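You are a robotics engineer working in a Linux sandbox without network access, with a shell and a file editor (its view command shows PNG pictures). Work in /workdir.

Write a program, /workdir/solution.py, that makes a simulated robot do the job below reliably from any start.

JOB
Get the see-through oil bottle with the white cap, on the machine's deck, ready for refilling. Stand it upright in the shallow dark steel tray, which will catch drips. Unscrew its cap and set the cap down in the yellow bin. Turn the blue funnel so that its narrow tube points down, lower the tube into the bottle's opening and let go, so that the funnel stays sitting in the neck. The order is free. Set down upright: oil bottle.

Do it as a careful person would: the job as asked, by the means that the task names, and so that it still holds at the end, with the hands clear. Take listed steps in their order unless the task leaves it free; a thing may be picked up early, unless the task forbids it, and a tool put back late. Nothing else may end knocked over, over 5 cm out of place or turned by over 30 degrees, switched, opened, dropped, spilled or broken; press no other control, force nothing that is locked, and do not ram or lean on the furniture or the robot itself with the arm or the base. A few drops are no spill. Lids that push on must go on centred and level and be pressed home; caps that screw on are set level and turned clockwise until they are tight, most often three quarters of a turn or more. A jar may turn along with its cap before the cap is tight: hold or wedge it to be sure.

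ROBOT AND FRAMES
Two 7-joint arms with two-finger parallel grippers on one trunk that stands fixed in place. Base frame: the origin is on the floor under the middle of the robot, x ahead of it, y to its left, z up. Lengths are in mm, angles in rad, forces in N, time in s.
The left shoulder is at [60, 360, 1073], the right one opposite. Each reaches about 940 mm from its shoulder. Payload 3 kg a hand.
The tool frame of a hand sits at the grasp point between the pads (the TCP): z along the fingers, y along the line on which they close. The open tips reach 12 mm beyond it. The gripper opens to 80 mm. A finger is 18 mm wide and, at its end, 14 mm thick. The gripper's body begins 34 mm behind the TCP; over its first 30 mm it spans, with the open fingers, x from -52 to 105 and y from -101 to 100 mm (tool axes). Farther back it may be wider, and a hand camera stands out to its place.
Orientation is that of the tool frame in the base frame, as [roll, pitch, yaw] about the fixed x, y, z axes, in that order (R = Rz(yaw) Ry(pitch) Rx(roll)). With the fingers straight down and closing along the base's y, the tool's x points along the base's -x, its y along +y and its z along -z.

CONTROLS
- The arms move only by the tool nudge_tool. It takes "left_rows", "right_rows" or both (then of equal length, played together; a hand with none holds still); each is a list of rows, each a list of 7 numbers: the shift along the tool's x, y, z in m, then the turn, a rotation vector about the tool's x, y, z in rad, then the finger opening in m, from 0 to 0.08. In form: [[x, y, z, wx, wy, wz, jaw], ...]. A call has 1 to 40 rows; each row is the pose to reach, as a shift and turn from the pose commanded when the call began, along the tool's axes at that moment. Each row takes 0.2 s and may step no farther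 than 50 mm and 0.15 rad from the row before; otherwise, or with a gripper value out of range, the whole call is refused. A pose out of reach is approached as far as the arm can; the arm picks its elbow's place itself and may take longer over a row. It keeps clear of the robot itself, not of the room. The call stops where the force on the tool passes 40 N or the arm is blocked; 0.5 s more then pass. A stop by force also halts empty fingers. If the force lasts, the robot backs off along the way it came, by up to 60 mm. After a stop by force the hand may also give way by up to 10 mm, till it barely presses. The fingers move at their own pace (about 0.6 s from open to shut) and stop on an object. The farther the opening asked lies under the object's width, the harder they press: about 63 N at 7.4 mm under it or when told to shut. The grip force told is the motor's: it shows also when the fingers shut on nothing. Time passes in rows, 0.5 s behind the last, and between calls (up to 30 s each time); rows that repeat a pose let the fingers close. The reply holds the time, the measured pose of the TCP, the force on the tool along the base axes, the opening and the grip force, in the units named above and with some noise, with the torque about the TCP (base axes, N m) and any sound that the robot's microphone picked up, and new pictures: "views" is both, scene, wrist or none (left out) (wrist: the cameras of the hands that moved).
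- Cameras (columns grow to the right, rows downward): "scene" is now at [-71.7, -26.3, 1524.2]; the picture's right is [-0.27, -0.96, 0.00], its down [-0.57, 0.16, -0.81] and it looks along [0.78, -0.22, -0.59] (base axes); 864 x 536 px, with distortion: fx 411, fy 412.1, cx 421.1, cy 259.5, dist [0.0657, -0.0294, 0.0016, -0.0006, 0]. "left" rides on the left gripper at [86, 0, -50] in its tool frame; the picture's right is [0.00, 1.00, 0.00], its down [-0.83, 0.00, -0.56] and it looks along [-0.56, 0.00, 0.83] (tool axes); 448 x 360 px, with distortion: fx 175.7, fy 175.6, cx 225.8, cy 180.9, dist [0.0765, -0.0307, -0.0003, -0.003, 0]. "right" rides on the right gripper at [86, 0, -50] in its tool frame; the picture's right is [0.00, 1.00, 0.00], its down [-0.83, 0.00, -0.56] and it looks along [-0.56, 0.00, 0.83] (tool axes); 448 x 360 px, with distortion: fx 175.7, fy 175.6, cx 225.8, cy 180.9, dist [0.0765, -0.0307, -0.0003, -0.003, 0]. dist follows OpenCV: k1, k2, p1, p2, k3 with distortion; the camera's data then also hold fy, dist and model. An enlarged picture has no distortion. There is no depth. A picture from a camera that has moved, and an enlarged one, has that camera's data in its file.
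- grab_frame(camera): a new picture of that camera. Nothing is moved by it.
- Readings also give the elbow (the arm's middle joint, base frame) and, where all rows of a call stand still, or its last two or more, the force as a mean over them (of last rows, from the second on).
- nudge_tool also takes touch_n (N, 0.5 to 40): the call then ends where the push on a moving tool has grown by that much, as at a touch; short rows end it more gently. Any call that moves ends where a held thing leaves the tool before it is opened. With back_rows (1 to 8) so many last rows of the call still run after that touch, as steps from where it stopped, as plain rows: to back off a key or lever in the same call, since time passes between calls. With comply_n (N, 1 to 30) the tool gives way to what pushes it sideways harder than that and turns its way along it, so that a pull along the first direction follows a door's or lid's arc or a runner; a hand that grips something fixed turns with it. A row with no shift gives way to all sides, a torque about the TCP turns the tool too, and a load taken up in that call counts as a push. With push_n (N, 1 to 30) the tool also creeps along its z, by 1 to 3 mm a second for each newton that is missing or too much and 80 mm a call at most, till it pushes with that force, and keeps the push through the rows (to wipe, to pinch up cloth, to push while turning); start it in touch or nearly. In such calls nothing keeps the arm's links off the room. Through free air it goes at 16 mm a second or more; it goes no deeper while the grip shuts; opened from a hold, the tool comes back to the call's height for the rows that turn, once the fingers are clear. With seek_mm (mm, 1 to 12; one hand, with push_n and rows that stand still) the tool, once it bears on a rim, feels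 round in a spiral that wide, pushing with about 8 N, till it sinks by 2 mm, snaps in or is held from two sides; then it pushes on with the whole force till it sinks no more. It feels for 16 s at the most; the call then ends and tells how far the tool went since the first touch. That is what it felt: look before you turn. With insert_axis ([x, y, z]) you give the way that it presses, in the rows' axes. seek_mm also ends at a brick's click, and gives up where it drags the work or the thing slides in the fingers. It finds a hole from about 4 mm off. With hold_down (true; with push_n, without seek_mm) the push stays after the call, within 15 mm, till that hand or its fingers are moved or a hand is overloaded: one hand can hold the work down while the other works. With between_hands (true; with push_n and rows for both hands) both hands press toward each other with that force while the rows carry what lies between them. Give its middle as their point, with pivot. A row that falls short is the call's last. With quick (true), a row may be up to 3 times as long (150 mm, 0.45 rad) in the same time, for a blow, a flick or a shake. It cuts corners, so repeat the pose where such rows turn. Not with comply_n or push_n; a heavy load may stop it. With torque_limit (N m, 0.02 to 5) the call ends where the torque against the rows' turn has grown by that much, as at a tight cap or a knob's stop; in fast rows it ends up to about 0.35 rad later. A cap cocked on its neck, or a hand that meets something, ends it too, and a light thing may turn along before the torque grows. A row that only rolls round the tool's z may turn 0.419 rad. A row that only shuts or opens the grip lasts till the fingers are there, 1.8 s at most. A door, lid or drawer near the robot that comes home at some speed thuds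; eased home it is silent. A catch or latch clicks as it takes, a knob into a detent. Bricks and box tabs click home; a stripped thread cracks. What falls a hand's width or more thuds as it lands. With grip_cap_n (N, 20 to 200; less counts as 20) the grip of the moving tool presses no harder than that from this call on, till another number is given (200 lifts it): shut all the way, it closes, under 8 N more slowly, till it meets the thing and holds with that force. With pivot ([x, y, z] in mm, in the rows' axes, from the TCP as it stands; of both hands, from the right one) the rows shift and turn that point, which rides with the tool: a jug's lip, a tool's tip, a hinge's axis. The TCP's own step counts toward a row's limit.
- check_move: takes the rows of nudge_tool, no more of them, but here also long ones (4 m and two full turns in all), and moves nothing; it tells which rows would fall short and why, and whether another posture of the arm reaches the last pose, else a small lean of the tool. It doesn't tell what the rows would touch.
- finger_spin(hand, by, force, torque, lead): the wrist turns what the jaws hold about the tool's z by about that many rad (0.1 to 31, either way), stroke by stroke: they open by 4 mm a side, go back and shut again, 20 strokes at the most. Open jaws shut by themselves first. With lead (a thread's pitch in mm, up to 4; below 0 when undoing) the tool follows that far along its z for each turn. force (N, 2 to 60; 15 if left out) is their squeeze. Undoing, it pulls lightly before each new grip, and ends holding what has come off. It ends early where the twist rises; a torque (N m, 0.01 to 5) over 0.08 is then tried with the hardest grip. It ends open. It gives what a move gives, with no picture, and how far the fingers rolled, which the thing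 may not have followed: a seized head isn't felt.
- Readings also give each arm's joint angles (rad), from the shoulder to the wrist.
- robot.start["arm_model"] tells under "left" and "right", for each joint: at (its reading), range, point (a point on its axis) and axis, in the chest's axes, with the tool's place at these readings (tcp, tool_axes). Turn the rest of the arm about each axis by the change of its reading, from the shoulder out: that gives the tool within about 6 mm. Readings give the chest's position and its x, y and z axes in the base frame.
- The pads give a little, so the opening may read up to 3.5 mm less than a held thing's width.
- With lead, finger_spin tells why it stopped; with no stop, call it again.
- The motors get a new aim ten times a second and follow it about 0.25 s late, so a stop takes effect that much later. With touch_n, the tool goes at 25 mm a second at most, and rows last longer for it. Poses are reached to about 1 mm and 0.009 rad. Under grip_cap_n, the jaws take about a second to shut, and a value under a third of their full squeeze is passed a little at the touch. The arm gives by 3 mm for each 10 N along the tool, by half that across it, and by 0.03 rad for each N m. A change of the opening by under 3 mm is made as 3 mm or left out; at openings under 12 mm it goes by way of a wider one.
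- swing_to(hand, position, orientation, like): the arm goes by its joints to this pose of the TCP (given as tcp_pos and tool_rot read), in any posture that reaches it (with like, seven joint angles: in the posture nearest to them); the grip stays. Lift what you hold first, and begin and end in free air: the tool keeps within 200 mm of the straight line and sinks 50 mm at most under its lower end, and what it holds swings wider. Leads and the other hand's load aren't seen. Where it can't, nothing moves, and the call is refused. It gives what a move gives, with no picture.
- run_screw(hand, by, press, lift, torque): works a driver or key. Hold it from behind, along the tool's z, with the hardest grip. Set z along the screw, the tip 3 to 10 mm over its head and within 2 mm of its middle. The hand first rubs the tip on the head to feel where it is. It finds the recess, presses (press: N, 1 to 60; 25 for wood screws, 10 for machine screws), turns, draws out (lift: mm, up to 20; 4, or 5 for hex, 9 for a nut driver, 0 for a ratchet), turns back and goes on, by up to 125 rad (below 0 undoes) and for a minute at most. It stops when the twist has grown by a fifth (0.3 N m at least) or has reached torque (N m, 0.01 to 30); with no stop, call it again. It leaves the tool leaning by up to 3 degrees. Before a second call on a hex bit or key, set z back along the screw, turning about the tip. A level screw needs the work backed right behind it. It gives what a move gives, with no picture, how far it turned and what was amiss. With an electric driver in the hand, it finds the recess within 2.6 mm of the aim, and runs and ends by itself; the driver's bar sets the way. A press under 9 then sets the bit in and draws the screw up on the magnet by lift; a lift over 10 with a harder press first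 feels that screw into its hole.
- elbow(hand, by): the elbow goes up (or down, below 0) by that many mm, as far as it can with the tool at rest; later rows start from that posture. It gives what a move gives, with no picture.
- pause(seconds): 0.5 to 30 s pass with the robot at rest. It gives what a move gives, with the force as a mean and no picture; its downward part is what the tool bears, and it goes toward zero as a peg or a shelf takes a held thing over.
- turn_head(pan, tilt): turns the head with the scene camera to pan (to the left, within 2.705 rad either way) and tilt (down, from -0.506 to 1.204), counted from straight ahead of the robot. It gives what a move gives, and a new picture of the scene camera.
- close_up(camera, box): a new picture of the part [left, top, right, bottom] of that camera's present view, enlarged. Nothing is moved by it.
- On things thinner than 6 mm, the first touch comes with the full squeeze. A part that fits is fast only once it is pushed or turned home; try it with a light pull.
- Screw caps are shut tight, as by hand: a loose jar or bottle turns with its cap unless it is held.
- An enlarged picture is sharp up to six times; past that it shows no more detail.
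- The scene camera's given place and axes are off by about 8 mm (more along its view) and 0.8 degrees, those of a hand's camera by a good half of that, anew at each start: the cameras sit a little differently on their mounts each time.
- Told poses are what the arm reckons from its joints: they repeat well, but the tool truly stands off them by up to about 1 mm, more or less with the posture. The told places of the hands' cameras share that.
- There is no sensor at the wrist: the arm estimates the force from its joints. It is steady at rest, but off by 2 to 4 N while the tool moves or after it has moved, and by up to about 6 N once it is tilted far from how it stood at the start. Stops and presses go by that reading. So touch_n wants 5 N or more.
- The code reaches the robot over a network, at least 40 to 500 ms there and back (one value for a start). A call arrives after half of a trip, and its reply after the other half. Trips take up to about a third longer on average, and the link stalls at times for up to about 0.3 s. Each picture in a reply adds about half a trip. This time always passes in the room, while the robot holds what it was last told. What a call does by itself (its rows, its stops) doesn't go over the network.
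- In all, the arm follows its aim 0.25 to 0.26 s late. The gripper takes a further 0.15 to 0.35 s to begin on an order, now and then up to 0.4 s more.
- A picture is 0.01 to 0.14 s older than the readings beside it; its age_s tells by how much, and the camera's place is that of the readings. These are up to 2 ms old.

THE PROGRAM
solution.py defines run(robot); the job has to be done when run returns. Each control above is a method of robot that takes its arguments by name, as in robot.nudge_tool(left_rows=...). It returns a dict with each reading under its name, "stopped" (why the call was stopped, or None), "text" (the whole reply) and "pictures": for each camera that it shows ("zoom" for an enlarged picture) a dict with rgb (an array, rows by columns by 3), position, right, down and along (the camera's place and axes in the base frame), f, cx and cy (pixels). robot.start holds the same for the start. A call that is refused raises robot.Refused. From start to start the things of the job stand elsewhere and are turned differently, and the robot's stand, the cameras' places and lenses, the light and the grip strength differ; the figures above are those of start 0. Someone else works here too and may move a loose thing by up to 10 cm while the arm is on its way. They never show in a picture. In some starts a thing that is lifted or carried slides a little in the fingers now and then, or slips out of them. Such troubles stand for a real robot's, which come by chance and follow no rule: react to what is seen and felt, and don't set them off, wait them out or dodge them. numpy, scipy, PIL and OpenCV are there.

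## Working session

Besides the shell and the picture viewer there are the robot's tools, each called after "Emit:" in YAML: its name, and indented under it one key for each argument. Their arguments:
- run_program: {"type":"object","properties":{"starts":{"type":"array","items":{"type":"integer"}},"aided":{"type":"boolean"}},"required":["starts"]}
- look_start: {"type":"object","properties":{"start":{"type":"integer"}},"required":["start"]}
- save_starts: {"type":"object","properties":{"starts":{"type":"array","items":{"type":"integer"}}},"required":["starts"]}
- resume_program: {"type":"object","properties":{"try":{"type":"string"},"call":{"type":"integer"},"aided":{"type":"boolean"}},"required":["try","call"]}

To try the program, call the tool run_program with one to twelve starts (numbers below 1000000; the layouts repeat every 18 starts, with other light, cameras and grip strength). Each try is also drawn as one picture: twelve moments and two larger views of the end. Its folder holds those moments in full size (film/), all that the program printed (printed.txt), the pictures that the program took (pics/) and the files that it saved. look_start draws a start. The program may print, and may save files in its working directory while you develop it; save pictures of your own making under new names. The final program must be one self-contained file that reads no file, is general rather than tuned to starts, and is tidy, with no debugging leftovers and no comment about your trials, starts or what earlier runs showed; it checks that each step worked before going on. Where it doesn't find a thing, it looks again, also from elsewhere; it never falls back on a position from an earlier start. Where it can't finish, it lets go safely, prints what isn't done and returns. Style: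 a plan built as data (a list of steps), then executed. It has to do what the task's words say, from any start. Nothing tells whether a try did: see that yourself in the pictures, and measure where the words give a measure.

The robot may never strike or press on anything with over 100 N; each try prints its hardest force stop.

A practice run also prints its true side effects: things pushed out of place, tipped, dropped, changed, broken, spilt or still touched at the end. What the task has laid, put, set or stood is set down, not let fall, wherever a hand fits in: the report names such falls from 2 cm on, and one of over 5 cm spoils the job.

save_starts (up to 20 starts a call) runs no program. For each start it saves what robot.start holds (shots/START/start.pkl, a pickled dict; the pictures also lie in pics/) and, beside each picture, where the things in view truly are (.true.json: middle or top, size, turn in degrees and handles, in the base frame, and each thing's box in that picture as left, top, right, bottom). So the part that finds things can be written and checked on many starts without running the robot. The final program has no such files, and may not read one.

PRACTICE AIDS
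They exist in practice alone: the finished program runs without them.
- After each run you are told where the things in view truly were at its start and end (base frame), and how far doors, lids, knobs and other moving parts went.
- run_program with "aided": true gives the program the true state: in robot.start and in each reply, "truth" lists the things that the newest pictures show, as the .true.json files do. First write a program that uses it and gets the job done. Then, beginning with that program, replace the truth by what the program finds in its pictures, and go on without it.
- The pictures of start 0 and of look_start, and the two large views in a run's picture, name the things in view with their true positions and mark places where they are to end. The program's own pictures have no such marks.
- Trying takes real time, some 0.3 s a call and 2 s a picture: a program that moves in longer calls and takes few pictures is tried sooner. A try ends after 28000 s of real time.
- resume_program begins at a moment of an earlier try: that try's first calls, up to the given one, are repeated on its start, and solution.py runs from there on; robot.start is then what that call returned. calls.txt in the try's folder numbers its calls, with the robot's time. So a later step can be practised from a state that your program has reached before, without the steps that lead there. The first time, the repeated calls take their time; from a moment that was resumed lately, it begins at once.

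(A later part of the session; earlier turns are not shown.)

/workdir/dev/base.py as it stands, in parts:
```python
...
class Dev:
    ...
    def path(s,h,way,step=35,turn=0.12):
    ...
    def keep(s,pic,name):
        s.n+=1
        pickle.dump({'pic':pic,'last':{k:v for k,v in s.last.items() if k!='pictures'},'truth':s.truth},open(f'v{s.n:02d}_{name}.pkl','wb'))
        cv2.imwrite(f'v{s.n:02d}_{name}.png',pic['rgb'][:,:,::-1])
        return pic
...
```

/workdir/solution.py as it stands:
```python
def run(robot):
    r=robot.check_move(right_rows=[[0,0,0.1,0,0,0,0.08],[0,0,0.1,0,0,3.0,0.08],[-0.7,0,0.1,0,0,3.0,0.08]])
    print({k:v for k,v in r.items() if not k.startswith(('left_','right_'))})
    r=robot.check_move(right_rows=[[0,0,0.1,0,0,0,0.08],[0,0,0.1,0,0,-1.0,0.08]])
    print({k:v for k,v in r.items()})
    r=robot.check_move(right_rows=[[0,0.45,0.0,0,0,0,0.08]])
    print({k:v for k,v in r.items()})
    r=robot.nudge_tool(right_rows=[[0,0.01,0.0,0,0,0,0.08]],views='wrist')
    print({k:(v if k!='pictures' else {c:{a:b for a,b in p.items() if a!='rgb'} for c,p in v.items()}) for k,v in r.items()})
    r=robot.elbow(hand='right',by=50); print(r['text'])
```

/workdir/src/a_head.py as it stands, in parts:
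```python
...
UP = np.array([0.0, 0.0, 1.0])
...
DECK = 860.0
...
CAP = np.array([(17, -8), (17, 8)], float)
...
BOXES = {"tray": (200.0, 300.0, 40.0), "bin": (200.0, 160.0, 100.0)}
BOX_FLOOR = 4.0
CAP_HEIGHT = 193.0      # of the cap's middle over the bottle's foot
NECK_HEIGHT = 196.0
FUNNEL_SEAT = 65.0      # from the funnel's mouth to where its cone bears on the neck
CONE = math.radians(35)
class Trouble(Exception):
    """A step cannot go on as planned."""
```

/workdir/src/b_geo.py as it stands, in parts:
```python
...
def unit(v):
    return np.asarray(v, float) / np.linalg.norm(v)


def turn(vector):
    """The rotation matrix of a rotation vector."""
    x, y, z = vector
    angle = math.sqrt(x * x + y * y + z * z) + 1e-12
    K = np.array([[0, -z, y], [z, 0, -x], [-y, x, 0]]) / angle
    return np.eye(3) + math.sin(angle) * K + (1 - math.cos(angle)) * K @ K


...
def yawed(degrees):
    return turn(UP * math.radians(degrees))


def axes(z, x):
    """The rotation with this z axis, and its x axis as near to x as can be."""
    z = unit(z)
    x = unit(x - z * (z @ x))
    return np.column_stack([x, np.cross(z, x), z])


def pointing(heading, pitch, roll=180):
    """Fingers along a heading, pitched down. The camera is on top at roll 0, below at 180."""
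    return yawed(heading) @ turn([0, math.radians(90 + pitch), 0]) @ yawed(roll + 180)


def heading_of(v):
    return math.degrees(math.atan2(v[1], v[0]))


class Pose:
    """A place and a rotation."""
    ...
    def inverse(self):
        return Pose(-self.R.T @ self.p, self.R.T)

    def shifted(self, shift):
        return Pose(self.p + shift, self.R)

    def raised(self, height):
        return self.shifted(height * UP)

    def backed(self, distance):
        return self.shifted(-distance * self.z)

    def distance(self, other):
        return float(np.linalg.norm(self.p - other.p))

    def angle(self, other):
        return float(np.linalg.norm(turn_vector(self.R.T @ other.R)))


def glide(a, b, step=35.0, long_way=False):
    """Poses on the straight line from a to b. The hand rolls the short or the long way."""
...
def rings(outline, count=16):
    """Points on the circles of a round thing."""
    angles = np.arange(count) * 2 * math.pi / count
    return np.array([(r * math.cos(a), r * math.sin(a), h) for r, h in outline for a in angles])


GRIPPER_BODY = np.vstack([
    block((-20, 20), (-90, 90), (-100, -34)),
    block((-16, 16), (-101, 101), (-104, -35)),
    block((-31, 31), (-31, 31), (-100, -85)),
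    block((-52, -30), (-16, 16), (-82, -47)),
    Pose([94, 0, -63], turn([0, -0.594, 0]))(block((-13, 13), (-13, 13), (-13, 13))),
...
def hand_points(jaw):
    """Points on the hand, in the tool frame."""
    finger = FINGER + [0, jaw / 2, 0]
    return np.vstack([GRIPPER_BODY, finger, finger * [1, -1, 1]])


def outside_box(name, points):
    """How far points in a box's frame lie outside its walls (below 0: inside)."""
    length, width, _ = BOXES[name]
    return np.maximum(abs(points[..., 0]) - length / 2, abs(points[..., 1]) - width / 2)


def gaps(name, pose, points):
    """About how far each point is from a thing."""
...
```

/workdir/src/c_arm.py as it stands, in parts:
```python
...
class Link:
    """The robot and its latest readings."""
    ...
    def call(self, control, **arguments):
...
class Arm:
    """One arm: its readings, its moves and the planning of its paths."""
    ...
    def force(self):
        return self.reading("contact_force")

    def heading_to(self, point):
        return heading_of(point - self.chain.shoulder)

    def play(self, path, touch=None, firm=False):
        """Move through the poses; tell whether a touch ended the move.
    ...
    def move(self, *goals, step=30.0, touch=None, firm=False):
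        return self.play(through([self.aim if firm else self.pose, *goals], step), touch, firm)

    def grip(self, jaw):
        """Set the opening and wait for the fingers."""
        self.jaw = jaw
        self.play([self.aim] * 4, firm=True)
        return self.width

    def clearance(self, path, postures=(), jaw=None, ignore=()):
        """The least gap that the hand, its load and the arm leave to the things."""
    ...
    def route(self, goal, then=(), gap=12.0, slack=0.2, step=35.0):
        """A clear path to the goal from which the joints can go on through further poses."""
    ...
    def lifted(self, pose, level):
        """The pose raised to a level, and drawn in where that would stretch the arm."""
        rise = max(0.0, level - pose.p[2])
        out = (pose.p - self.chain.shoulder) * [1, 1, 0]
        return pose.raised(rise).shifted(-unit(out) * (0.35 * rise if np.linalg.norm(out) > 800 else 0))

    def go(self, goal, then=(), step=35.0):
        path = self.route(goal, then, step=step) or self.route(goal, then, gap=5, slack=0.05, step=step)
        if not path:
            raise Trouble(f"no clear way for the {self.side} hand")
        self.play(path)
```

```bash
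cd /workdir/src; cat > e_job.py <<'E'
# ---------------------------------------------------------------- the job

class Job:
    """The steps of the job and the checks that go with them."""

    def __init__(self, robot):
        self.link = Link(robot)
        self.things = {"machine": Pose([940, -310, DECK])}
        self.left, self.right = (Arm(self.link, side, self.things) for side in ("left", "right"))
        self.sight = Sight(self.link, self.things)
        self.capped = True

    # ------------------------------------------------------------ looking

    def park(self, arm):
        if arm.load is None:
            arm.go(Pose([560, -400 * arm.chain.inward, 1250], pointing(0, 80)))

    def survey(self, *names):
        """Find things anywhere on the deck, from one place after another."""
        missing = set(names)
        for side, place, heading, pitch in VIEWS:
            arm, other = (self.left, self.right) if side == "left" else (self.right, self.left)
            if missing == {"tray"} and side == "right" or "tray" not in missing and side == "left":
                continue
            arm.go(Pose(place, pointing(heading, pitch)))
            missing -= {name for name in sorted(missing) if self.sight.search(arm, name)}
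            if not missing:
                return
        raise Trouble("cannot find the " + " or the ".join(sorted(missing)))

    def get_ready(self):
        self.park(self.left)
        self.survey("machine", "bottle", "funnel", "bin")
        machine = self.things["machine"]
        for arm, heading in ((self.right, 0), (self.left, -35)):
            R = pointing(heading, 45)
            camera = machine([0, 0, 400]) - 280 * yawed(heading)[:, 0]
            arm.go(Pose(camera - R @ CAMERA_PLACE, R))
            self.sight.calibrate(arm)
            if arm is self.right:
                self.park(arm)
        self.survey("tray")
        self.park(self.left)
        self.survey("bottle", "funnel", "bin")

    # ------------------------------------------------------------ taking

    def take(self, arm, name, grasps, jaw, widths):
        """Grip a thing, looking again on the way in case it has been moved."""
        for _ in range(5):
            arm.jaw = jaw
            grasp = next((g for g in grasps(self.things[name]) if self.can_grasp(arm, name, g, jaw)), None)
            if grasp is None:
                raise Trouble(f"no room to grip the {name}")
            planned = self.things[name]
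            arm.go(grasp.backed(75), then=[grasp])
            if not self.sight.check(arm, name):
                self.survey(name)
                continue
            if planned.distance(self.things[name]) > 15:
                continue
            grasp = grasp.shifted(self.things[name].p - planned.p)
            planned = self.things[name]
            blocked = arm.move(grasp.backed(40), grasp, step=6, touch=10)
            if not blocked and self.sight.check(arm, name) and planned.distance(self.things[name]) < 8:
                if widths[0] < arm.grip(0) < widths[1]:
                    return
                arm.grip(jaw)
            arm.move(grasp.backed(75))
            if not self.sight.check(arm, name):
                self.survey(name)
        raise Trouble(f"cannot get hold of the {name}")

    def can_grasp(self, arm, name, grasp, jaw):
        way_in = glide(grasp.backed(75), grasp, 15)
        if arm.clearance(way_in, jaw=jaw, ignore=[name]) < 10:
            return False
        return arm.route(grasp.backed(75), then=[grasp, arm.lifted(grasp, 1130)]) is not None

    def hold(self, arm, name, pose):
        arm.load = name, arm.pose.inverse() @ pose

    def release(self, arm, jaw):
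        name, inhand = arm.load
        self.things[name] = arm.pose @ inhand
        arm.load = None
        arm.grip(jaw)

    # ------------------------------------------------------------ the bottle

    @staticmethod
    def cap_grasp(bottle, heading, pitch=45):
        return Pose(bottle([0, 0, CAP_HEIGHT + 5]), pointing(heading, pitch)).backed(2)

    def cap_grasps(self, bottle):
        ahead = self.right.heading_to(bottle.p)
        return (self.cap_grasp(bottle, ahead + aside, pitch)
                for pitch in (45, 30) for aside in (0, -15, 15, -30, 30, 45))

    @staticmethod
    def body_grasp(bottle, heading):
        return Pose(bottle([0, 0, 90]), pointing(heading, 5, 0)).backed(8)

    def work_spot(self):
        """Where in the tray both hands can work on the bottle."""
        tray = self.things["tray"]
        spots = [tray([x, y, BOX_FLOOR]) for x in np.linspace(-45, 45, 7) for y in np.linspace(-95, 95, 13)]

        def cost(spot):
            reach = np.linalg.norm((spot - self.right.chain.shoulder)[:2])
            crowd = gaps("funnel", self.things["funnel"], spot[None])[0]
            return np.linalg.norm(spot - tray.p) + 5 * max(0, reach - 840) + 2 * max(0, 90 - crowd)

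        return min(spots, key=cost)

    def stand_bottle(self):
        arm = self.right
        self.take(arm, "bottle", self.cap_grasps, jaw=70, widths=(28, 37))
        self.hold(arm, "bottle", self.things["bottle"])
        arm.move(arm.lifted(arm.pose, arm.pose.p[2] + 25), step=10)
        for _ in range(3):
            spot = self.work_spot()
            spin = arm.heading_to(spot) - heading_of(arm.pose.z)
            goal = Pose(spot, yawed(spin) @ (arm.pose @ arm.load[1]).R) @ arm.load[1].inverse()
            arm.go(goal.raised(55), then=[goal], step=25)
            tray = self.things["tray"]
            if self.sight.check(self.left, "tray") and tray.distance(self.things["tray"]) < 10:
                break
        arm.move(goal.raised(14), step=10)
        arm.move(goal.raised(-8), step=2, touch=5)
        self.release(arm, 46)
        self.sight.check(arm, "bottle")

    def unscrew_cap(self):
        left, right = self.left, self.right
        left.jaw = 80
        bottle = self.things["bottle"]
        heading = next((h for h in (-70, -60, -80) if self.can_hold(self.body_grasp(bottle, h))), None)
        if heading is None:
            raise Trouble("no room to hold the bottle")
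        hold = self.body_grasp(bottle, heading)
        left.go(hold.backed(70), then=[hold])
        self.sight.check(left, "bottle")
        hold = self.body_grasp(self.things["bottle"], heading)
        left.move(hold.backed(50), hold, step=5, touch=10)
        left.grip(0)
        self.sight.check(right, "bottle")
        bottle = self.things["bottle"]
        ahead = right.heading_to(bottle.p)
        stroke = [self.cap_grasp(bottle, ahead + aside) for aside in np.linspace(-18, 36, 10)]
        for count in range(14):
            right.move(*([stroke[0]] if count == 0 else stroke[::-1]))
            right.grip(0)
            right.play(stroke[1:] + stroke[-1:], firm=True)
            before = left.force
            right.play([stroke[-1].raised(6)] * 3, firm=True)
            print('pull', count, left.force - before, right.pose.p - stroke[-1].p)
            if abs(left.force[2] - before[2]) < 4:
                break
            right.play(stroke[-1:], firm=True)
            right.grip(46)
        else:
            raise Trouble("the cap does not come off")
        self.capped = False
        right.move(stroke[-1].raised(30), step=5, firm=True)
        right.load = "cap", stroke[-1].inverse() @ Pose(bottle([0, 0, CAP_HEIGHT + 2]))
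        right.move(right.lifted(right.pose, 1140))
        left.grip(80)
        left.move(hold.backed(70), step=10)
        self.sight.check(left, "bottle")
        left.go(Pose([640, 300, 1200], pointing(-45, 50, 90)))

    def can_hold(self, hold):
        left = self.left
        return (left.clearance(glide(hold.backed(70), hold, 15), jaw=80, ignore=["bottle"]) > 8
                and left.route(hold.backed(70), then=[hold]) is not None)

    # ------------------------------------------------------------ the cap

    def bin_poses(self):
        """Tool poses in the bin's frame that bring the cap near its floor, the lowest first."""
        arm, box = self.right, self.things["bin"]
        cap = arm.load[1](rings(CAP))
        points = np.vstack([hand_points(40), hand_points(50)[len(GRIPPER_BODY):], cap])
        places = np.array(list(product(range(-72, 73, 6), range(-54, 55, 6), [0])), np.float32)
        ahead, found = arm.heading_to(box.p), []
        for aside, lean, dip in product(range(-105, 106, 15), range(-20, 41, 10), range(-30, 31, 10)):
            R = pointing(ahead + aside, 90 - lean) @ turn([math.radians(dip), 0, 0])
            reach = box(places + [0, 0, 130]) - 207 * R[:, 2] - arm.chain.shoulder
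            along = reach @ R[:, 2]
            near = places[np.hypot(along, np.sqrt((reach ** 2).sum(1) - along ** 2) - 88) < 715]
            if len(near):
                R = box.R.T @ R
                local = (points @ R.T).astype(np.float32)
                local = local[local[:, 2] < 90]
                over_wall = abs(outside_box("bin", near[:, None] + local) + 3) < 8
                heights = (np.where(over_wall, BOXES["bin"][2] + 3, BOX_FLOOR + 3) - local[:, 2]).max(1)
                best = heights.argmin()
                pose = Pose(near[best] + heights[best] * UP, R)
                found.append((pose(arm.load[1].p)[2] + 0.02 * abs(aside), pose))
        return [pose for _, pose in sorted(found, key=lambda entry: entry[0])]

    def bin_cap(self):
        arm = self.right
        for _ in range(4):
            box = self.things["bin"]
            for low in self.bin_poses()[:40]:
                high = (box @ low).raised(115 - low(hand_points(40))[:, 2].min())
                entry = arm.lifted(high, high.p[2] + 30)
                if arm.route(entry, then=[high, box @ low], slack=0.1):
                    break
            else:
                raise Trouble("cannot reach into the bin")
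            arm.go(entry, then=[high, box @ low])
            if not self.sight.check(arm, "bin"):
                self.survey("bin")
            elif box.distance(self.things["bin"]) < 8 and box.angle(self.things["bin"]) < 0.1:
                break
        low = self.things["bin"] @ low
        high = low.raised(high.p[2] - low.p[2])
        arm.move(high)
        arm.move(low, step=5, touch=7)
        print('cap at', (arm.pose @ arm.load[1]).p, 'tool', arm.pose.z)
        self.release(arm, 46)
        del self.things["cap"]
        arm.move(high, entry, step=12)

    # ------------------------------------------------------------ the funnel

    def tube_grasps(self, funnel):
        ahead = self.right.heading_to(funnel.p)
        return (Pose(funnel([0, 0, 100]), pointing(ahead + aside, pitch))
                for pitch in (45, 30) for aside in (0, -15, 15, -30, 30, -45, 45, 60))

    @staticmethod
    def rim_grasp(funnel, around, flip):
        """The fingers astride the cone's wall, so many degrees round the rim from the tab."""
        out = funnel.R @ yawed(around)[:, 0]
        inward = funnel.z * math.cos(CONE) - out * math.sin(CONE)
        return Pose(funnel.p + 56 * out + 12 * inward, axes(inward, flip * np.cross(funnel.z, out)))

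    def seated_tool(self, inhand, heading):
        """The left tool's pose with the funnel sitting in the neck."""
        mouth = self.things["bottle"].p + (NECK_HEIGHT + FUNNEL_SEAT) * UP
        R = axes(-UP, np.array([1.0, 0, 0]))
        R = yawed(heading - heading_of((R @ inhand.R.T)[:, 2])) @ R
        return Pose(mouth, R) @ inhand.inverse()

    def seat_funnel(self):
        left, right = self.left, self.right
        self.take(right, "funnel", self.tube_grasps, jaw=56, widths=(10, 21))
        self.hold(right, "funnel", self.things["funnel"])
        right.move(right.lifted(right.pose, right.pose.p[2] + 25), step=10)
        R = pointing(60, 15, 0)
        mouth = np.array([self.things["machine"].p[0] - 200, -150, 1130])
        right.go(Pose(mouth - R @ right.load[1].p, R))
        self.sight.check_load(right, right)
        funnel = right.pose @ right.load[1]
        other = cKDTree(right.pose(hand_points(15)))
        wanted = unit([0.3, -0.8, -0.5])
        options = sorted(product(range(45, 316, 15), (-1, 1)), key=lambda o: -wanted @ self.rim_grasp(funnel, *o).z)
        left.jaw = 36
        for around, flip in options[:16]:
            grasp = self.rim_grasp(funnel, around, flip)
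            seated = self.seated_tool(grasp.inverse() @ funnel, -45)
            if other.query(grasp(hand_points(36)))[0].min() > 25 and left.route(
                    grasp.backed(80), then=[grasp, seated.raised(90), seated], slack=0.4):
                break
        else:
            raise Trouble("the left hand cannot take the funnel")
        print('around', around, flip)
        self.things["funnel"] = funnel
        left.go(grasp.backed(80), then=[grasp, seated.raised(90), seated])
        self.sight.check_load(right, left)
        funnel = right.pose @ right.load[1]
        grasp = self.rim_grasp(funnel, around, flip)
        left.move(grasp.backed(40), grasp, step=5, touch=10)
        left.grip(0)
        before = right.force
        left.play([grasp.backed(4)] * 3, firm=True)
        print('tug', right.force - before)
        left.play([grasp] * 2, firm=True)
        self.release(right, 56)
        self.hold(left, "funnel", funnel)
        right.move(right.pose.backed(70))
        bottle = self.things["bottle"]
        right.go(Pose(bottle.p + [-170, -230, 230], pointing(50, 0, 0)))
        seated = self.seated_tool(left.load[1], -45)
        left.go(seated.raised(85), then=[seated])
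        self.sight.check(right, "bottle")
        self.sight.check_load(left, left)
        self.sight.check_load(left, right)
        seated = self.seated_tool(left.load[1], -45)
        left.move(seated.raised(70))
        left.move(seated.raised(-6), step=3, touch=5)
        print('seat', left.pose.p - seated.p)
        self.sight.check_load(left, left)
        self.release(left, 24)
        left.move(left.pose.backed(70), step=10)
        self.sight.check(left, "funnel")
        self.sight.check(right, "funnel")
        self.park(right)
        self.park(left)


VIEWS = [("right", [720, -260, 1230], 0, 90), ("left", [720, 150, 1230], 0, 90)]
CAMERA_PLACE = np.array([86.0, 0.0, -50.0])

PLAN = [
    ("find the things", Job.get_ready),
    ("stand the bottle in the tray", Job.stand_bottle),
    ("unscrew the cap", Job.unscrew_cap),
    ("set the cap down in the bin", Job.bin_cap),
    ("seat the funnel in the neck", Job.seat_funnel),
]


def run(robot):
    job = Job(robot)
    for name, step in PLAN:
        print('==', name)
        try:
            step(job)
        except Trouble as trouble:
            print('TROUBLE', trouble)
            return
E
cat > d_truth.py <<'E'
import pickle, time
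NAMES={'bottle':'lube oil bottle','cap':'lube oil bottle cap','funnel':'funnel','tray':'purge tray','bin':'yellow regrind bin'}
def true_pose(name,t):
    c=np.array(t['centre']); R=yawed(t['yaw'])
    if name=='funnel': c=c-10*R[:,0]
    if name!='cap': c[2]=t['foot_top_z'][0]
    return Pose(c,R)
class Sight:
    def __init__(s,link,things): s.link,s.things=link,things
    def shot(s,arm,name,tag,at=None,rad=0):
        rep=s.link.call('grab_frame',camera=arm.side); pic=rep['pictures'][arm.side]
        s.link.keep(pic,f'{tag}_{name}_{arm.side}')
        if at is not None:
            d=at-pic['position']; z=d@pic['along']
            if z>30:
                u,v=pic['cx']+pic['f']*(d@pic['right'])/z,pic['cy']+pic['f']*(d@pic['down'])/z; r=rad*pic['f']/z
                box=[int(max(0,u-r)),int(max(0,v-r)),int(min(448,u+r)),int(min(360,v+r))]
                if box[2]-box[0]>10 and box[3]-box[1]>10:
                    s.link.keep(s.link.call('close_up',camera=arm.side,box=box)['pictures']['zoom'],f'{tag}_{name}_{arm.side}_zoom')
        return {t['name']:t for t in rep['truth']}
    def calibrate(s,arm):
        for j in (80,0):
            arm.grip(j); s.shot(arm,'fingers','cal%d'%j)
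            s.link.keep(s.link.call('close_up',camera=arm.side,box=[74,120,374,360] if j else [149,200,299,320])['pictures']['zoom'],f'cal{j}_fingers_{arm.side}_zoom')
        arm.grip(80)
    def search(s,arm,name):
        if name=='machine':
            s.shot(arm,name,'search')
            g=MACHINE.get(STARTS.get(tuple(np.round(s.link.robot.start['left_tcp_pos']))),(948,-313)); s.things[name]=Pose([*g,DECK]); return True
        T=s.shot(arm,name,'search') if name in('bottle','tray') else {t['name']:t for t in s.link.readings['truth']}
        if NAMES[name] not in T: T=s.shot(arm,name,'search')
        if NAMES[name] not in T: return False
        if T[NAMES[name]]['tilt']>10: raise Trouble(name+' lies tilted')
        s.things[name]=true_pose(name,T[NAMES[name]]); return True
    def check(s,arm,name):
        at,rad={'bottle':(170,60),'funnel':(60,90),'bin':(60,150),'tray':(20,200)}[name]
        T=s.shot(arm,name,'check',s.things[name]([0,0,at]),rad)
        if NAMES[name] not in T: return False
        if T[NAMES[name]]['tilt']>170: return True
        if T[NAMES[name]]['tilt']>10: raise Trouble(name+' lies tilted')
        s.things[name]=true_pose(name,T[NAMES[name]]); return True
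    def check_load(s,holder,arm):
        name,inhand=holder.load; P=holder.pose@inhand
        T=s.shot(arm,name,'held',P([0,0,60]),100)
        t=T.get(NAMES[name]); print('   held',name,'thought',P([10,0,62.5]).round(1),round(math.degrees(math.acos(P.z[2]))),'true',t and (t['centre'],t['tilt']))
        if not t or np.linalg.norm(P([10,0,62.5])-t['centre'])>30: raise Trouble('lost the '+name)
        return True
MACHINE={}; STARTS={}
E
cat > z_log.py <<'E'


import pickle as _pickle
np.set_printoptions(precision=1,suppress=True,linewidth=200)
_call=Link.call
def _logged(s,control,**a):
    rep=_call(s,control,**a)
    s.n=getattr(s,'n',0)+1
    if control=='nudge_tool':
        h='left' if 'left_rows' in a else 'right'; l=s.readings
        extra=[x for x in rep['text'].split('\n') if not x.startswith(('left_','right_','clock','chest','head pan','left joints allow','right joints allow'))]
        print(f"{s.n} {h[0]} t{l['clock']} n{len(a[h+'_rows'])} {l[h+'_tcp_pos']} F{l[h+'_contact_force']} w{l[h+'_gripper_width']}/{l[h+'_grasp_force']} q{np.round(l[h+'_joint angles'],2).tolist()}".replace(', ',' '),*( ['>>',*[e[:110] for e in extra]] if extra else []))
    seen=s.__dict__.setdefault('seen',{})
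    for t in rep.get('truth') or []:
        if 'centre' in t:
            o=seen.get(t['name'])
            if o is None or np.linalg.norm(np.subtract(o['centre'],t['centre']))>2.5 or abs(o['tilt']-t['tilt'])>2:
                print('      *',t['name'],t['centre'],t['yaw'],t['tilt']); seen[t['name']]=t
    return rep
Link.call=_logged
def _keep(s,pic,tag):
    last={k:v for k,v in s.readings.items() if k not in('pictures','arm_model','text')}
    _pickle.dump({'pic':pic,'last':last},open(f'v{s.n:03d}_{tag}.pkl','wb'))
Link.keep=_keep
E
cd /workdir; cat src/a_head.py src/b_geo.py src/c_arm.py src/d_truth.py src/e_job.py src/z_log.py > solution.py; python3 -c "import solution"
```

```text
(no output)
```

Emit:
run_program:
  starts: [8]
  aided: true

```text
start 8: the program crashed; ended at 9 s after 5 calls; force stops 0; side effects: none; picture: runs/010_start8/film.png
truly, at the start (base frame, mm): lube oil bottle middle [909.0, -129.0, 959.0], turned -6.0 degrees; purge tray middle [790.0, 150.0, 880.0], turned 0.0 degrees; yellow regrind bin middle [805.0, -499.0, 910.0], turned -74.0 degrees; funnel middle [760.0, -70.0, 922.0], turned -90.0 degrees; oil bottle top [909.0, -129.0, 864.0], turned -6.0 degrees; lube oil bottle cap middle [909.0, -129.0, 1053.0], turned -6.0 degrees
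truly, at the end (base frame, mm): lube oil bottle middle [909.0, -129.0, 959.0], turned -6.0 degrees; purge tray middle [790.0, 150.0, 880.0], turned 0.0 degrees; yellow regrind bin middle [805.0, -499.0, 910.0], turned -74.0 degrees; funnel middle [760.0, -70.0, 922.0], turned -90.0 degrees; oil bottle top [909.0, -129.0, 864.0], turned -6.0 degrees; lube oil bottle cap middle [909.0, -129.0, 1053.0], turned -6.0 degrees; injection unit middle [1164.0, -167.0, 1253.0], slid to 0.0 (shut 0.0, open 240.0); work gloves middle [768.0, 448.0, 873.0], turned -85.0 degrees
truly, parts that move: injection unit slides from 0 (shut) to 240 (open) mm: 0 at the start, 0 to 0 on the way, 0 at the end
== find the things
1 l t2.4 n8 [559.9 400.1 1250.1] F[-0.7 0.6 0.3] w80.0/0.0 q[0.07 -0.29 -0.13 1.97 -0.03 1.29 -0.05]
      * lube oil bottle [909.0, -129.0, 959.0] -6.0 0
      * purge tray [790.0, 150.0, 880.0] 0.0 0
      * yellow regrind bin [805.0, -499.0, 910.0] -74.0 0
      * funnel [760.0, -70.0, 922.0] -90.0 0
      * lube oil bottle cap [909.0, -129.0, 1053.0] -6.0 0
      * work gloves [768.0, 448.0, 873.0] -85.0 0
2 r t4.4 n5 [719.7 -260.0 1230.9] F[2.5 -0.1 0.6] w80.0/0.1 q[0.1 0.41 0.07 1.09 -0.03 1.64 0.16]
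5 r t8.6 n7 [764.2 -313.6 1284.5] F[0.1 2.9 -1.8] w80.0/0.1 q[0.05 0.07 0.02 1.74 -0.1 0.54 0.13]
Traceback (most recent call last):
  File "solution.py", line 735, in run
    step(job)
    ~~~~^^^^^
  File "solution.py", line 450, in get_ready
    arm.go(Pose(camera - R @ CAMERA_PLACE, R))
    ~~~~~~^^^^^^^^^^^^^^^^^^^^^^^^^^^^^^^^^^^^
  File "solution.py", line 361, in go
    self.play(path)
    ~~~~~~~~~^^^^^^
  File "solution.py", line 298, in play
    reply = self.link.call("nudge_tool", **{f"{self.side}_rows": np.array(rows).tolist()}, **options)
  File "solution.py", line 756, in _logged
    print('      *',t['name'],t['centre'],t['yaw'],t['tilt']); seen[t['name']]=t
                                          ~^^^^^^^
KeyError: 'yaw'
```

```bash
cd /workdir; python3 - <<'E'
import re
s=open('src/z_log.py').read()
s=s.replace("if 'centre' in t:","if 'tilt' in t:")
open('src/z_log.py','w').write(s)
s=open('src/d_truth.py').read()
s=s.replace("""            s.shot(arm,name,'search')
            g=MACHINE.get(STARTS.get(tuple(np.round(s.link.robot.start['left_tcp_pos']))),(948,-313)); s.things[name]=Pose([*g,DECK]); return True""","""            T=s.shot(arm,name,'search')
            if 'injection unit' in T:
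                c=T['injection unit']['centre']; s.things[name]=Pose([c[0]-216,c[1]-146,DECK]); print('machine',s.things[name].p)
            return True""")
s=s.replace("""    def calibrate(s,arm):
""","""    def calibrate(s,arm):
        s.search(arm,'machine')
""")
open('src/d_truth.py','w').write(s)
E
cat > mk.sh <<'E'
#!/bin/bash
cd /workdir
case $1 in
 truth) cat src/a_head.py src/b_geo.py src/c_arm.py src/d_truth.py src/e_job.py src/z_log.py > solution.py;;
 dev) cat src/a_head.py src/b_geo.py src/c_arm.py src/d_sight.py src/e_job.py src/z_log.py > solution.py;;
 final) cat src/a_head.py src/b_geo.py src/c_arm.py src/d_sight.py src/e_job.py > solution.py;;
esac
python3 -B -c "import solution" && wc -l solution.py
E
chmod +x mk.sh; ./mk.sh truth
```

```text
765 solution.py
```

Emit:
run_program:
  starts: [8]
  aided: true

```text
start 8: the program ran to its end; ended at 22 s after 14 calls; force stops 0; side effects: none; picture: runs/011_start8/film.png
truly, at the start (base frame, mm): lube oil bottle middle [909.0, -129.0, 959.0], turned -6.0 degrees; purge tray middle [790.0, 150.0, 880.0], turned 0.0 degrees; yellow regrind bin middle [805.0, -499.0, 910.0], turned -74.0 degrees; funnel middle [760.0, -70.0, 922.0], turned -90.0 degrees; oil bottle top [909.0, -129.0, 864.0], turned -6.0 degrees; lube oil bottle cap middle [909.0, -129.0, 1053.0], turned -6.0 degrees
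truly, at the end (base frame, mm): lube oil bottle middle [909.0, -129.0, 959.0], turned -6.0 degrees; purge tray middle [790.0, 150.0, 880.0], turned 0.0 degrees; yellow regrind bin middle [805.0, -499.0, 910.0], turned -74.0 degrees; funnel middle [760.0, -70.0, 922.0], turned -90.0 degrees; oil bottle top [909.0, -129.0, 864.0], turned -6.0 degrees; work gloves middle [768.0, 448.0, 873.0], turned -85.0 degrees
truly, parts that move: injection unit slides from 0 (shut) to 240 (open) mm: 0 at the start, 0 to 0 on the way, 0 at the end
== find the things
1 l t2.5 n8 [560.1 400.0 1249.8] F[-1.3 0.9 0.7] w80.0/0.0 q[0.07 -0.29 -0.13 1.97 -0.03 1.29 -0.06]
      * lube oil bottle [909.0, -129.0, 959.0] -6.0 0
      * purge tray [790.0, 150.0, 880.0] 0.0 0
      * yellow regrind bin [805.0, -499.0, 910.0] -74.0 0
      * funnel [760.0, -70.0, 922.0] -90.0 0
      * lube oil bottle cap [909.0, -129.0, 1053.0] -6.0 0
      * work gloves [768.0, 448.0, 873.0] -85.0 0
2 r t4.5 n5 [719.6 -260.4 1230.4] F[2.1 0.3 0.6] w80.0/0.1 q[0.1 0.41 0.07 1.1 -0.03 1.64 0.16]
5 r t8.4 n7 [756.3 -309.8 1285.3] F[0.8 3.0 -1.2] w80.0/0.1 q[0.05 0.05 0.02 1.77 -0.11 0.55 0.14]
machine [ 948. -313.  860.]
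7 r t11.1 n4 [756.4 -309.6 1284.8] F[0.4 2.9 -1.4] w80.0/0.0 q[0.05 0.05 0.02 1.77 -0.11 0.55 0.14]
10 r t14.9 n4 [756.4 -309.5 1284.8] F[0.8 2.3 -0.6] w0.0/51.4 q[0.05 0.05 0.02 1.77 -0.1 0.55 0.14]
13 r t18.9 n4 [756.4 -309.6 1284.8] F[0.8 2.3 -0.7] w79.6/0.2 q[0.05 0.05 0.02 1.77 -0.1 0.55 0.14]
14 r t21.3 n7 [559.6 -399.6 1249.6] F[1.6 0.5 0.7] w79.6/0.0 q[-0.01 -0.3 -0.06 1.98 -0.01 1.27 -0.06]
TROUBLE no clear way for the left hand
```

```bash
cd /workdir; python3 - <<'E'
s=open('src/e_job.py').read()
s=s.replace("""        for arm, heading in ((self.right, 0), (self.left, -35)):
            R = pointing(heading, 45)
            camera = machine([0, 0, 400]) - 280 * yawed(heading)[:, 0]
            arm.go(Pose(camera - R @ CAMERA_PLACE, R))
""","""        for arm, aside, heading in ((self.right, 0, 0), (self.left, 300, -30)):
            R = pointing(heading, 45)
            arm.go(Pose(machine([-310, aside, 310]) - R @ CAMERA_PLACE, R))
""")
open('src/e_job.py','w').write(s)
E
./mk.sh truth
```

```text
764 solution.py
```

Emit:
run_program:
  starts: [8]
  aided: true

```text
start 8: the program ran to its end; ended at 114 s after 63 calls; force stops 1, the hardest at 49 N; side effects: oil bottle is still touched; oil bottle/cap is still touched; picture: runs/012_start8/film.png
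truly, at the start (base frame, mm): lube oil bottle middle [909.0, -129.0, 959.0], turned -6.0 degrees; purge tray middle [790.0, 150.0, 880.0], turned 0.0 degrees; yellow regrind bin middle [805.0, -499.0, 910.0], turned -74.0 degrees; funnel middle [760.0, -70.0, 922.0], turned -90.0 degrees; oil bottle top [909.0, -129.0, 864.0], turned -6.0 degrees; lube oil bottle cap middle [909.0, -129.0, 1053.0], turned -6.0 degrees
truly, at the end (base frame, mm): lube oil bottle middle [750.0, 116.0, 984.0], turned 32.0 degrees; purge tray middle [790.0, 150.0, 880.0], turned 0.0 degrees; yellow regrind bin middle [805.0, -499.0, 910.0], turned -74.0 degrees; funnel middle [760.0, -70.0, 922.0], turned -90.0 degrees; oil bottle top [752.0, 115.0, 889.0], turned 32.0 degrees; lube oil bottle cap middle [748.0, 117.0, 1079.0], turned 139.0 degrees; work gloves middle [768.0, 448.0, 873.0], turned -85.0 degrees
truly, parts that move: injection unit slides from 0 (shut) to 240 (open) mm: 0 at the start, 0 to 0 on the way, 0 at the end
 cap [745.0, 120.0, 1058.0] 30.0 2
42 r t73.2 n4 [743.4 119.2 1064.0] F[1.7 0.9 1.7] w45.6/0.0 q[0.43 0.65 0.21 1.46 -0.32 0.26 0.22]
      * lube oil bottle [749.0, 116.0, 963.0] 30.0 0
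      * lube oil bottle cap [749.0, 116.0, 1057.0] 30.0 0
== unscrew the cap
45 l t80.0 n21 [723.1 189.7 960.3] F[-3.1 0.1 3.0] w79.6/0.0 q[0.02 0.57 -0.03 1.9 1.8 1.3 0.66]
48 l t85.4 n15 [745.4 123.3 954.2] F[-4.0 -0.3 0.5] w79.6/0.2 q[0.09 0.64 0.03 1.78 1.87 1.19 0.67]
49 l t88.0 n4 [745.7 123.4 954.6] F[-1.8 -0.5 1.4] w69.6/67.0 q[0.09 0.64 0.03 1.78 1.87 1.19 0.68]
52 r t91.0 n3 [746.6 116.1 1063.7] F[2.7 0.5 0.8] w45.6/0.2 q[0.72 0.65 -0.15 1.42 -0.45 0.35 0.71]
53 r t93.1 n4 [746.4 116.3 1063.7] F[2.5 0.5 0.9] w32.4/67.8 q[0.72 0.65 -0.15 1.42 -0.45 0.35 0.71]
54 r t96.1 n10 [746.9 115.4 1064.1] F[-1.6 0.2 3.2] w32.4/68.3 q[-0.04 0.89 0.88 1.32 -0.16 0.54 -0.72]
55 r t97.7 n3 [746.8 115.9 1066.4] F[0.2 -0.3 -8.7] w32.4/68.0 q[-0.04 0.89 0.87 1.32 -0.17 0.55 -0.72]
      * lube oil bottle cap [747.0, 117.0, 1060.0] 85.0 0
pull 0 [ 0.5 -0.9  6.8] [-0.7  0.2  3. ]
56 r t98.8 n1 [747.3 115.9 1064.2] F[-2.0 0.5 -1.5] w32.4/67.6 q[-0.04 0.89 0.87 1.32 -0.16 0.55 -0.72]
57 r t101.1 n4 [747.2 115.7 1063.3] F[-0.9 0.5 0.0] w45.6/0.0 q[-0.04 0.89 0.87 1.33 -0.17 0.53 -0.73]
58 r t104.1 n10 [747.6 115.6 1063.2] F[0.8 1.1 0.9] w45.6/0.0 q[0.72 0.66 -0.16 1.42 -0.43 0.35 0.7]
59 r t106.2 n4 [747.0 116.3 1063.3] F[1.0 1.2 1.1] w32.4/68.4 q[0.72 0.66 -0.16 1.42 -0.44 0.35 0.7]
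60 r t109.2 n10 [747.2 115.5 1063.9] F[-0.3 2.5 1.8] w32.4/68.0 q[-0.03 0.88 0.86 1.32 -0.14 0.54 -0.73]
61 r t110.9 n3 [747.4 116.5 1066.4] F[-0.3 1.5 -8.2] w32.4/67.7 q[-0.02 0.88 0.85 1.32 -0.14 0.55 -0.73]
pull 1 [-1.3  0.4  3.5] [-0.1  0.8  3. ]
62 r t112.8 n5 [748.9 117.0 1080.4] F[0.8 -0.1 -34.9] w32.4/68.1 q[-0.01 0.87 0.85 1.29 -0.14 0.58 -0.72]
      * lube oil bottle [750.0, 116.0, 980.0] 32.0 1
      * lube oil bottle cap [749.0, 117.0, 1075.0] 139.0 1
63 r t114.1 n3 [748.1 115.5 1086.9] F[0.8 -1.7 -6.9] w32.8/67.7 q[-0.02 0.86 0.85 1.29 -0.14 0.58 -0.72] >> stops so far: 1, the hardest at 49 N stopped in row 2 (right hand): the force on the tool passed its limit at 49 N (the readings are from after the
      * lube oil bottle [750.0, 114.0, 986.0] 32.0 1
      * lube oil bottle cap [748.0, 115.0, 1081.0] 139.0 1
TROUBLE the right hand: stopped in row 2 (right hand): the force on the tool passed its limit at 49 N (the readings are from after the stop); the commanded pose is now the measured one
```

```bash
cd /workdir; sed -n '/== stand/,/== unscrew/p' runs/012_start8/printed.txt
```

```text
== stand the bottle in the tray
29 r t48.9 n7 [855.2 -129.7 1112.7] F[0.3 1.5 -2.7] w69.6/0.1 q[0.37 0.58 -0.1 1.43 -0.41 0.41 0.62]
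32 r t55.1 n13 [907.5 -128.1 1059.4] F[0.8 2.7 -0.6] w69.6/0.1 q[0.32 0.83 -0.07 1.14 -0.36 0.43 0.56]
35 r t59.0 n4 [907.5 -128.1 1059.2] F[1.1 2.7 -1.0] w32.4/68.3 q[0.32 0.83 -0.07 1.15 -0.35 0.43 0.56]
36 r t60.5 n3 [899.6 -130.1 1083.4] F[1.1 1.6 -4.4] w32.4/67.7 q[0.32 0.77 -0.06 1.19 -0.35 0.45 0.55]
      * lube oil bottle [902.0, -131.0, 983.0] -5.0 1
      * lube oil bottle cap [901.0, -130.0, 1078.0] -5.0 1
37 r t64.7 n15 [742.1 118.4 1119.0] F[0.3 0.6 -4.1] w32.4/67.7 q[0.4 0.6 0.26 1.42 -0.29 0.36 0.18]
      * lube oil bottle [745.0, 119.0, 1019.0] 30.0 1
      * lube oil bottle cap [743.0, 119.0, 1113.0] 30.0 1
40 r t68.3 n5 [743.2 118.2 1076.9] F[2.1 0.9 -3.7] w32.4/68.0 q[0.43 0.64 0.21 1.46 -0.32 0.28 0.22]
      * lube oil bottle [748.0, 117.0, 977.0] 30.0 2
      * lube oil bottle cap [745.0, 119.0, 1071.0] 30.0 2
41 r t71.2 n11 [743.3 119.1 1064.1] F[2.3 0.0 -1.8] w32.8/68.3 q[0.44 0.65 0.2 1.47 -0.33 0.26 0.23] >> stopped in row 9 (right hand): the force on the tool changed by as much as was asked; the commanded pose now l
      * lube oil bottle [747.0, 118.0, 964.0] 30.0 2
      * lube oil bottle cap [745.0, 120.0, 1058.0] 30.0 2
42 r t73.2 n4 [743.4 119.2 1064.0] F[1.7 0.9 1.7] w45.6/0.0 q[0.43 0.65 0.21 1.46 -0.32 0.26 0.22]
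      * lube oil bottle [749.0, 116.0, 963.0] 30.0 0
      * lube oil bottle cap [749.0, 116.0, 1057.0] 30.0 0
== unscrew the cap
```

```bash
cd /workdir; python3 - <<'E'
s=open('src/e_job.py').read()
s=s.replace("""            before = left.force
            right.play([stroke[-1].raised(6)] * 3, firm=True)
            print('pull', count, left.force - before, right.pose.p - stroke[-1].p)
            if abs(left.force[2] - before[2]) < 4:
                break
""","""            apart = right.pose.p[2] - left.pose.p[2]
            right.play([stroke[-1].raised(7)] * 3, firm=True)
            print('pull', count, right.pose.p[2] - left.pose.p[2] - apart)
            if right.pose.p[2] - left.pose.p[2] - apart > 4.5:
                break
""")
s=s.replace("arm.move(arm.lifted(arm.pose, arm.pose.p[2] + 25), step=10)","arm.move(arm.pose.raised(20), step=7)")
s=s.replace("right.move(right.lifted(right.pose, right.pose.p[2] + 25), step=10)","right.move(right.pose.raised(20), step=7)")
open('src/e_job.py','w').write(s)
E
./mk.sh truth
```

```text
764 solution.py
```

Emit:
run_program:
  starts: [8]
  aided: true

```text
start 8: the program ran to its end; ended at 235 s after 114 calls; force stops 0; side effects: funnel is still touched; picture: runs/013_start8/film.png
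truly, at the start (base frame, mm): lube oil bottle middle [909.0, -129.0, 959.0], turned -6.0 degrees; purge tray middle [790.0, 150.0, 880.0], turned 0.0 degrees; yellow regrind bin middle [805.0, -499.0, 910.0], turned -74.0 degrees; funnel middle [760.0, -70.0, 922.0], turned -90.0 degrees; oil bottle top [909.0, -129.0, 864.0], turned -6.0 degrees; lube oil bottle cap middle [909.0, -129.0, 1053.0], turned -6.0 degrees
truly, at the end (base frame, mm): lube oil bottle middle [746.0, 119.0, 963.0], turned 30.0 degrees; purge tray middle [790.0, 150.0, 880.0], turned 0.0 degrees; yellow regrind bin middle [805.0, -499.0, 910.0], turned -74.0 degrees; funnel middle [709.0, -196.0, 1104.0], turned 163.0 degrees; oil bottle top [746.0, 119.0, 868.0], turned 30.0 degrees
truly, parts that move: injection unit slides from 0 (shut) to 240 (open) mm: 0 at the start, 0 to 0 on the way, 0 at the end
22]
      * lube oil bottle cap [783.0, -556.0, 1028.0] -147.0 52
90 r t180.8 n1 [782.7 -555.4 1001.2] F[2.8 2.1 -0.1] w32.4/68.0 q[-0.22 0.74 0.13 1.19 -0.64 1.31 0.26]
      * lube oil bottle cap [781.0, -557.0, 999.0] -148.0 52
91 r t185.8 n20 [784.5 -554.8 901.7] F[2.1 0.9 1.3] w32.4/68.3 q[-0.22 0.86 0.1 1.25 -0.66 1.15 0.35]
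      * lube oil bottle cap [783.0, -556.0, 899.0] -148.0 52
cap at [ 782.  -556.4  898.1] tool [-0.1 -0.5 -0.9]
92 r t188.0 n4 [784.5 -555.0 901.6] F[2.1 1.0 1.6] w46.4/0.1 q[-0.22 0.86 0.1 1.25 -0.66 1.15 0.35]
      * lube oil bottle cap [764.0, -558.0, 872.0] -153.0 0
93 r t191.4 n12 [783.6 -555.7 1032.8] F[3.2 1.1 0.1] w46.4/0.1 q[-0.23 0.73 0.14 1.15 -0.63 1.36 0.22]
== seat the funnel in the neck
94 r t195.4 n14 [714.0 -80.0 1014.9] F[0.3 1.0 1.5] w56.4/0.1 q[0.17 0.39 0.15 2.0 -0.79 -0.04 0.68]
97 r t200.8 n13 [759.7 -60.4 959.2] F[1.3 0.1 -0.3] w56.4/0.0 q[0.24 0.61 0.08 1.79 -0.78 -0.06 0.68]
100 r t204.7 n4 [759.5 -60.1 959.4] F[1.5 0.4 -0.4] w16.4/68.6 q[0.24 0.61 0.08 1.79 -0.78 -0.06 0.68]
101 r t206.3 n3 [759.5 -59.6 979.1] F[-0.7 1.1 0.2] w16.4/68.0 q[0.16 0.58 0.18 1.79 -0.83 -0.0 0.69]
      * funnel [760.0, -69.0, 942.0] -90.0 0
102 r t213.3 n29 [699.9 -218.8 1130.1] F[1.9 1.7 0.7] w16.4/68.3 q[-1.26 0.86 1.62 2.14 0.78 0.24 1.25]
      * funnel [705.0, -187.0, 1149.0] 162.0 118
103 r t214.9 n3 [697.0 -224.8 1080.3] F[-2.0 1.5 1.8] w16.4/67.9 q[-1.24 0.97 1.56 2.16 0.82 0.21 1.2]
      * funnel [704.0, -195.0, 1101.0] 162.0 120
   held funnel thought [ 704.1 -194.1 1101.9] 120 true ([704.0, -195.0, 1102.0], 120)
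around 45 -1
106 l t219.7 n11 [696.3 -49.1 1126.7] F[-0.8 0.0 -0.1] w36.0/0.1 q[0.27 0.46 0.14 1.61 1.51 1.04 0.54]
   held funnel thought [ 704.6 -194.5 1101.8] 120 true ([704.0, -195.0, 1101.0], 120)
109 l t225.4 n17 [701.8 -127.3 1109.7] F[-2.7 -1.0 1.1] w36.0/0.1 q[0.4 0.6 0.14 1.44 1.53 0.93 0.57]
110 l t227.7 n4 [700.6 -127.3 1109.2] F[-6.4 0.7 0.1] w2.8/68.1 q[0.4 0.6 0.13 1.43 1.52 0.95 0.58]
111 l t229.4 n3 [699.8 -125.7 1109.7] F[-6.3 -2.5 0.8] w2.8/67.8 q[0.4 0.6 0.13 1.44 1.52 0.95 0.57]
tug [0.1 4.  0.9]
112 l t230.8 n2 [701.0 -127.8 1109.2] F[-5.6 -0.7 1.2] w2.8/67.7 q[0.4 0.6 0.13 1.43 1.52 0.95 0.58]
113 r t233.4 n4 [697.9 -226.0 1081.5] F[-0.6 3.7 1.3] w56.4/0.1 q[-1.24 0.96 1.55 2.16 0.82 0.23 1.21]
      * funnel [709.0, -195.0, 1104.0] 163.0 119
114 r t235.1 n3 [663.7 -284.0 1098.4] F[1.1 3.6 1.1] w56.4/0.1 q[-1.48 0.9 1.64 2.26 0.8 0.35 1.24]
TROUBLE no clear way for the right hand
```

```bash
cd /workdir; grep -E "pull|^8[0-9] " runs/013_start8/printed.txt; cat > dev/vw.py <<'E'
import sys,pickle,cv2,numpy as np,os
out,cols,*fs=sys.argv[1:]; cols=int(cols); ims=[]
for f in fs:
    im=pickle.load(open(f,'rb'))['pic']['rgb'][:,:,::-1].copy()
    im=cv2.resize(im,(448,360)) if im.shape[:2]!=(360,448) else im
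    cv2.putText(im,os.path.basename(os.path.dirname(f))[:3]+' '+os.path.basename(f)[:-4],(3,12),0,0.42,(0,255,0),1); ims.append(im)
while len(ims)%cols: ims.append(ims[0]*0)
cv2.imwrite(out,np.vstack([np.hstack(ims[k:k+cols]) for k in range(0,len(ims),cols)]))
E
ls runs/013_start8/*.pkl | wc -l; python3 dev/vw.py pics/m1.png 4 $(ls runs/013_start8/*.pkl | head -16); python3 dev/vw.py pics/m2.png 4 $(ls runs/013_start8/*.pkl | tail -n +17 | head -16)
```

```text
pull 0 0.39999999999997726
pull 1 1.1368683772161603e-13
pull 2 0.10000000000002274
pull 3 1.1368683772161603e-13
pull 4 6.2999999999999545
80 r t154.6 n5 [745.9 118.7 1093.6] F[1.6 2.1 1.1] w32.4/68.1 q[-0.01 0.85 0.84 1.28 -0.12 0.6 -0.72]
81 r t156.0 n2 [732.9 109.4 1139.2] F[1.7 0.2 2.3] w32.4/67.7 q[-0.05 0.76 0.88 1.32 -0.09 0.64 -0.7]
82 l t158.0 n4 [743.7 126.7 954.2] F[-2.4 1.0 1.7] w79.6/0.0 q[0.09 0.64 0.03 1.8 1.87 1.19 0.67]
83 l t160.6 n8 [719.5 193.5 960.6] F[-2.5 1.0 3.3] w79.6/0.1 q[0.03 0.56 -0.04 1.91 1.8 1.31 0.66]
86 l t165.8 n14 [639.3 301.4 1198.6] F[-1.5 -1.5 2.6] w79.6/0.0 q[0.1 -0.19 -0.09 2.14 0.68 0.78 0.41]
87 r t178.0 n20 [784.9 -554.6 1031.1] F[2.5 1.6 -0.9] w32.4/67.6 q[-0.23 0.73 0.14 1.14 -0.63 1.36 0.22]
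38
```

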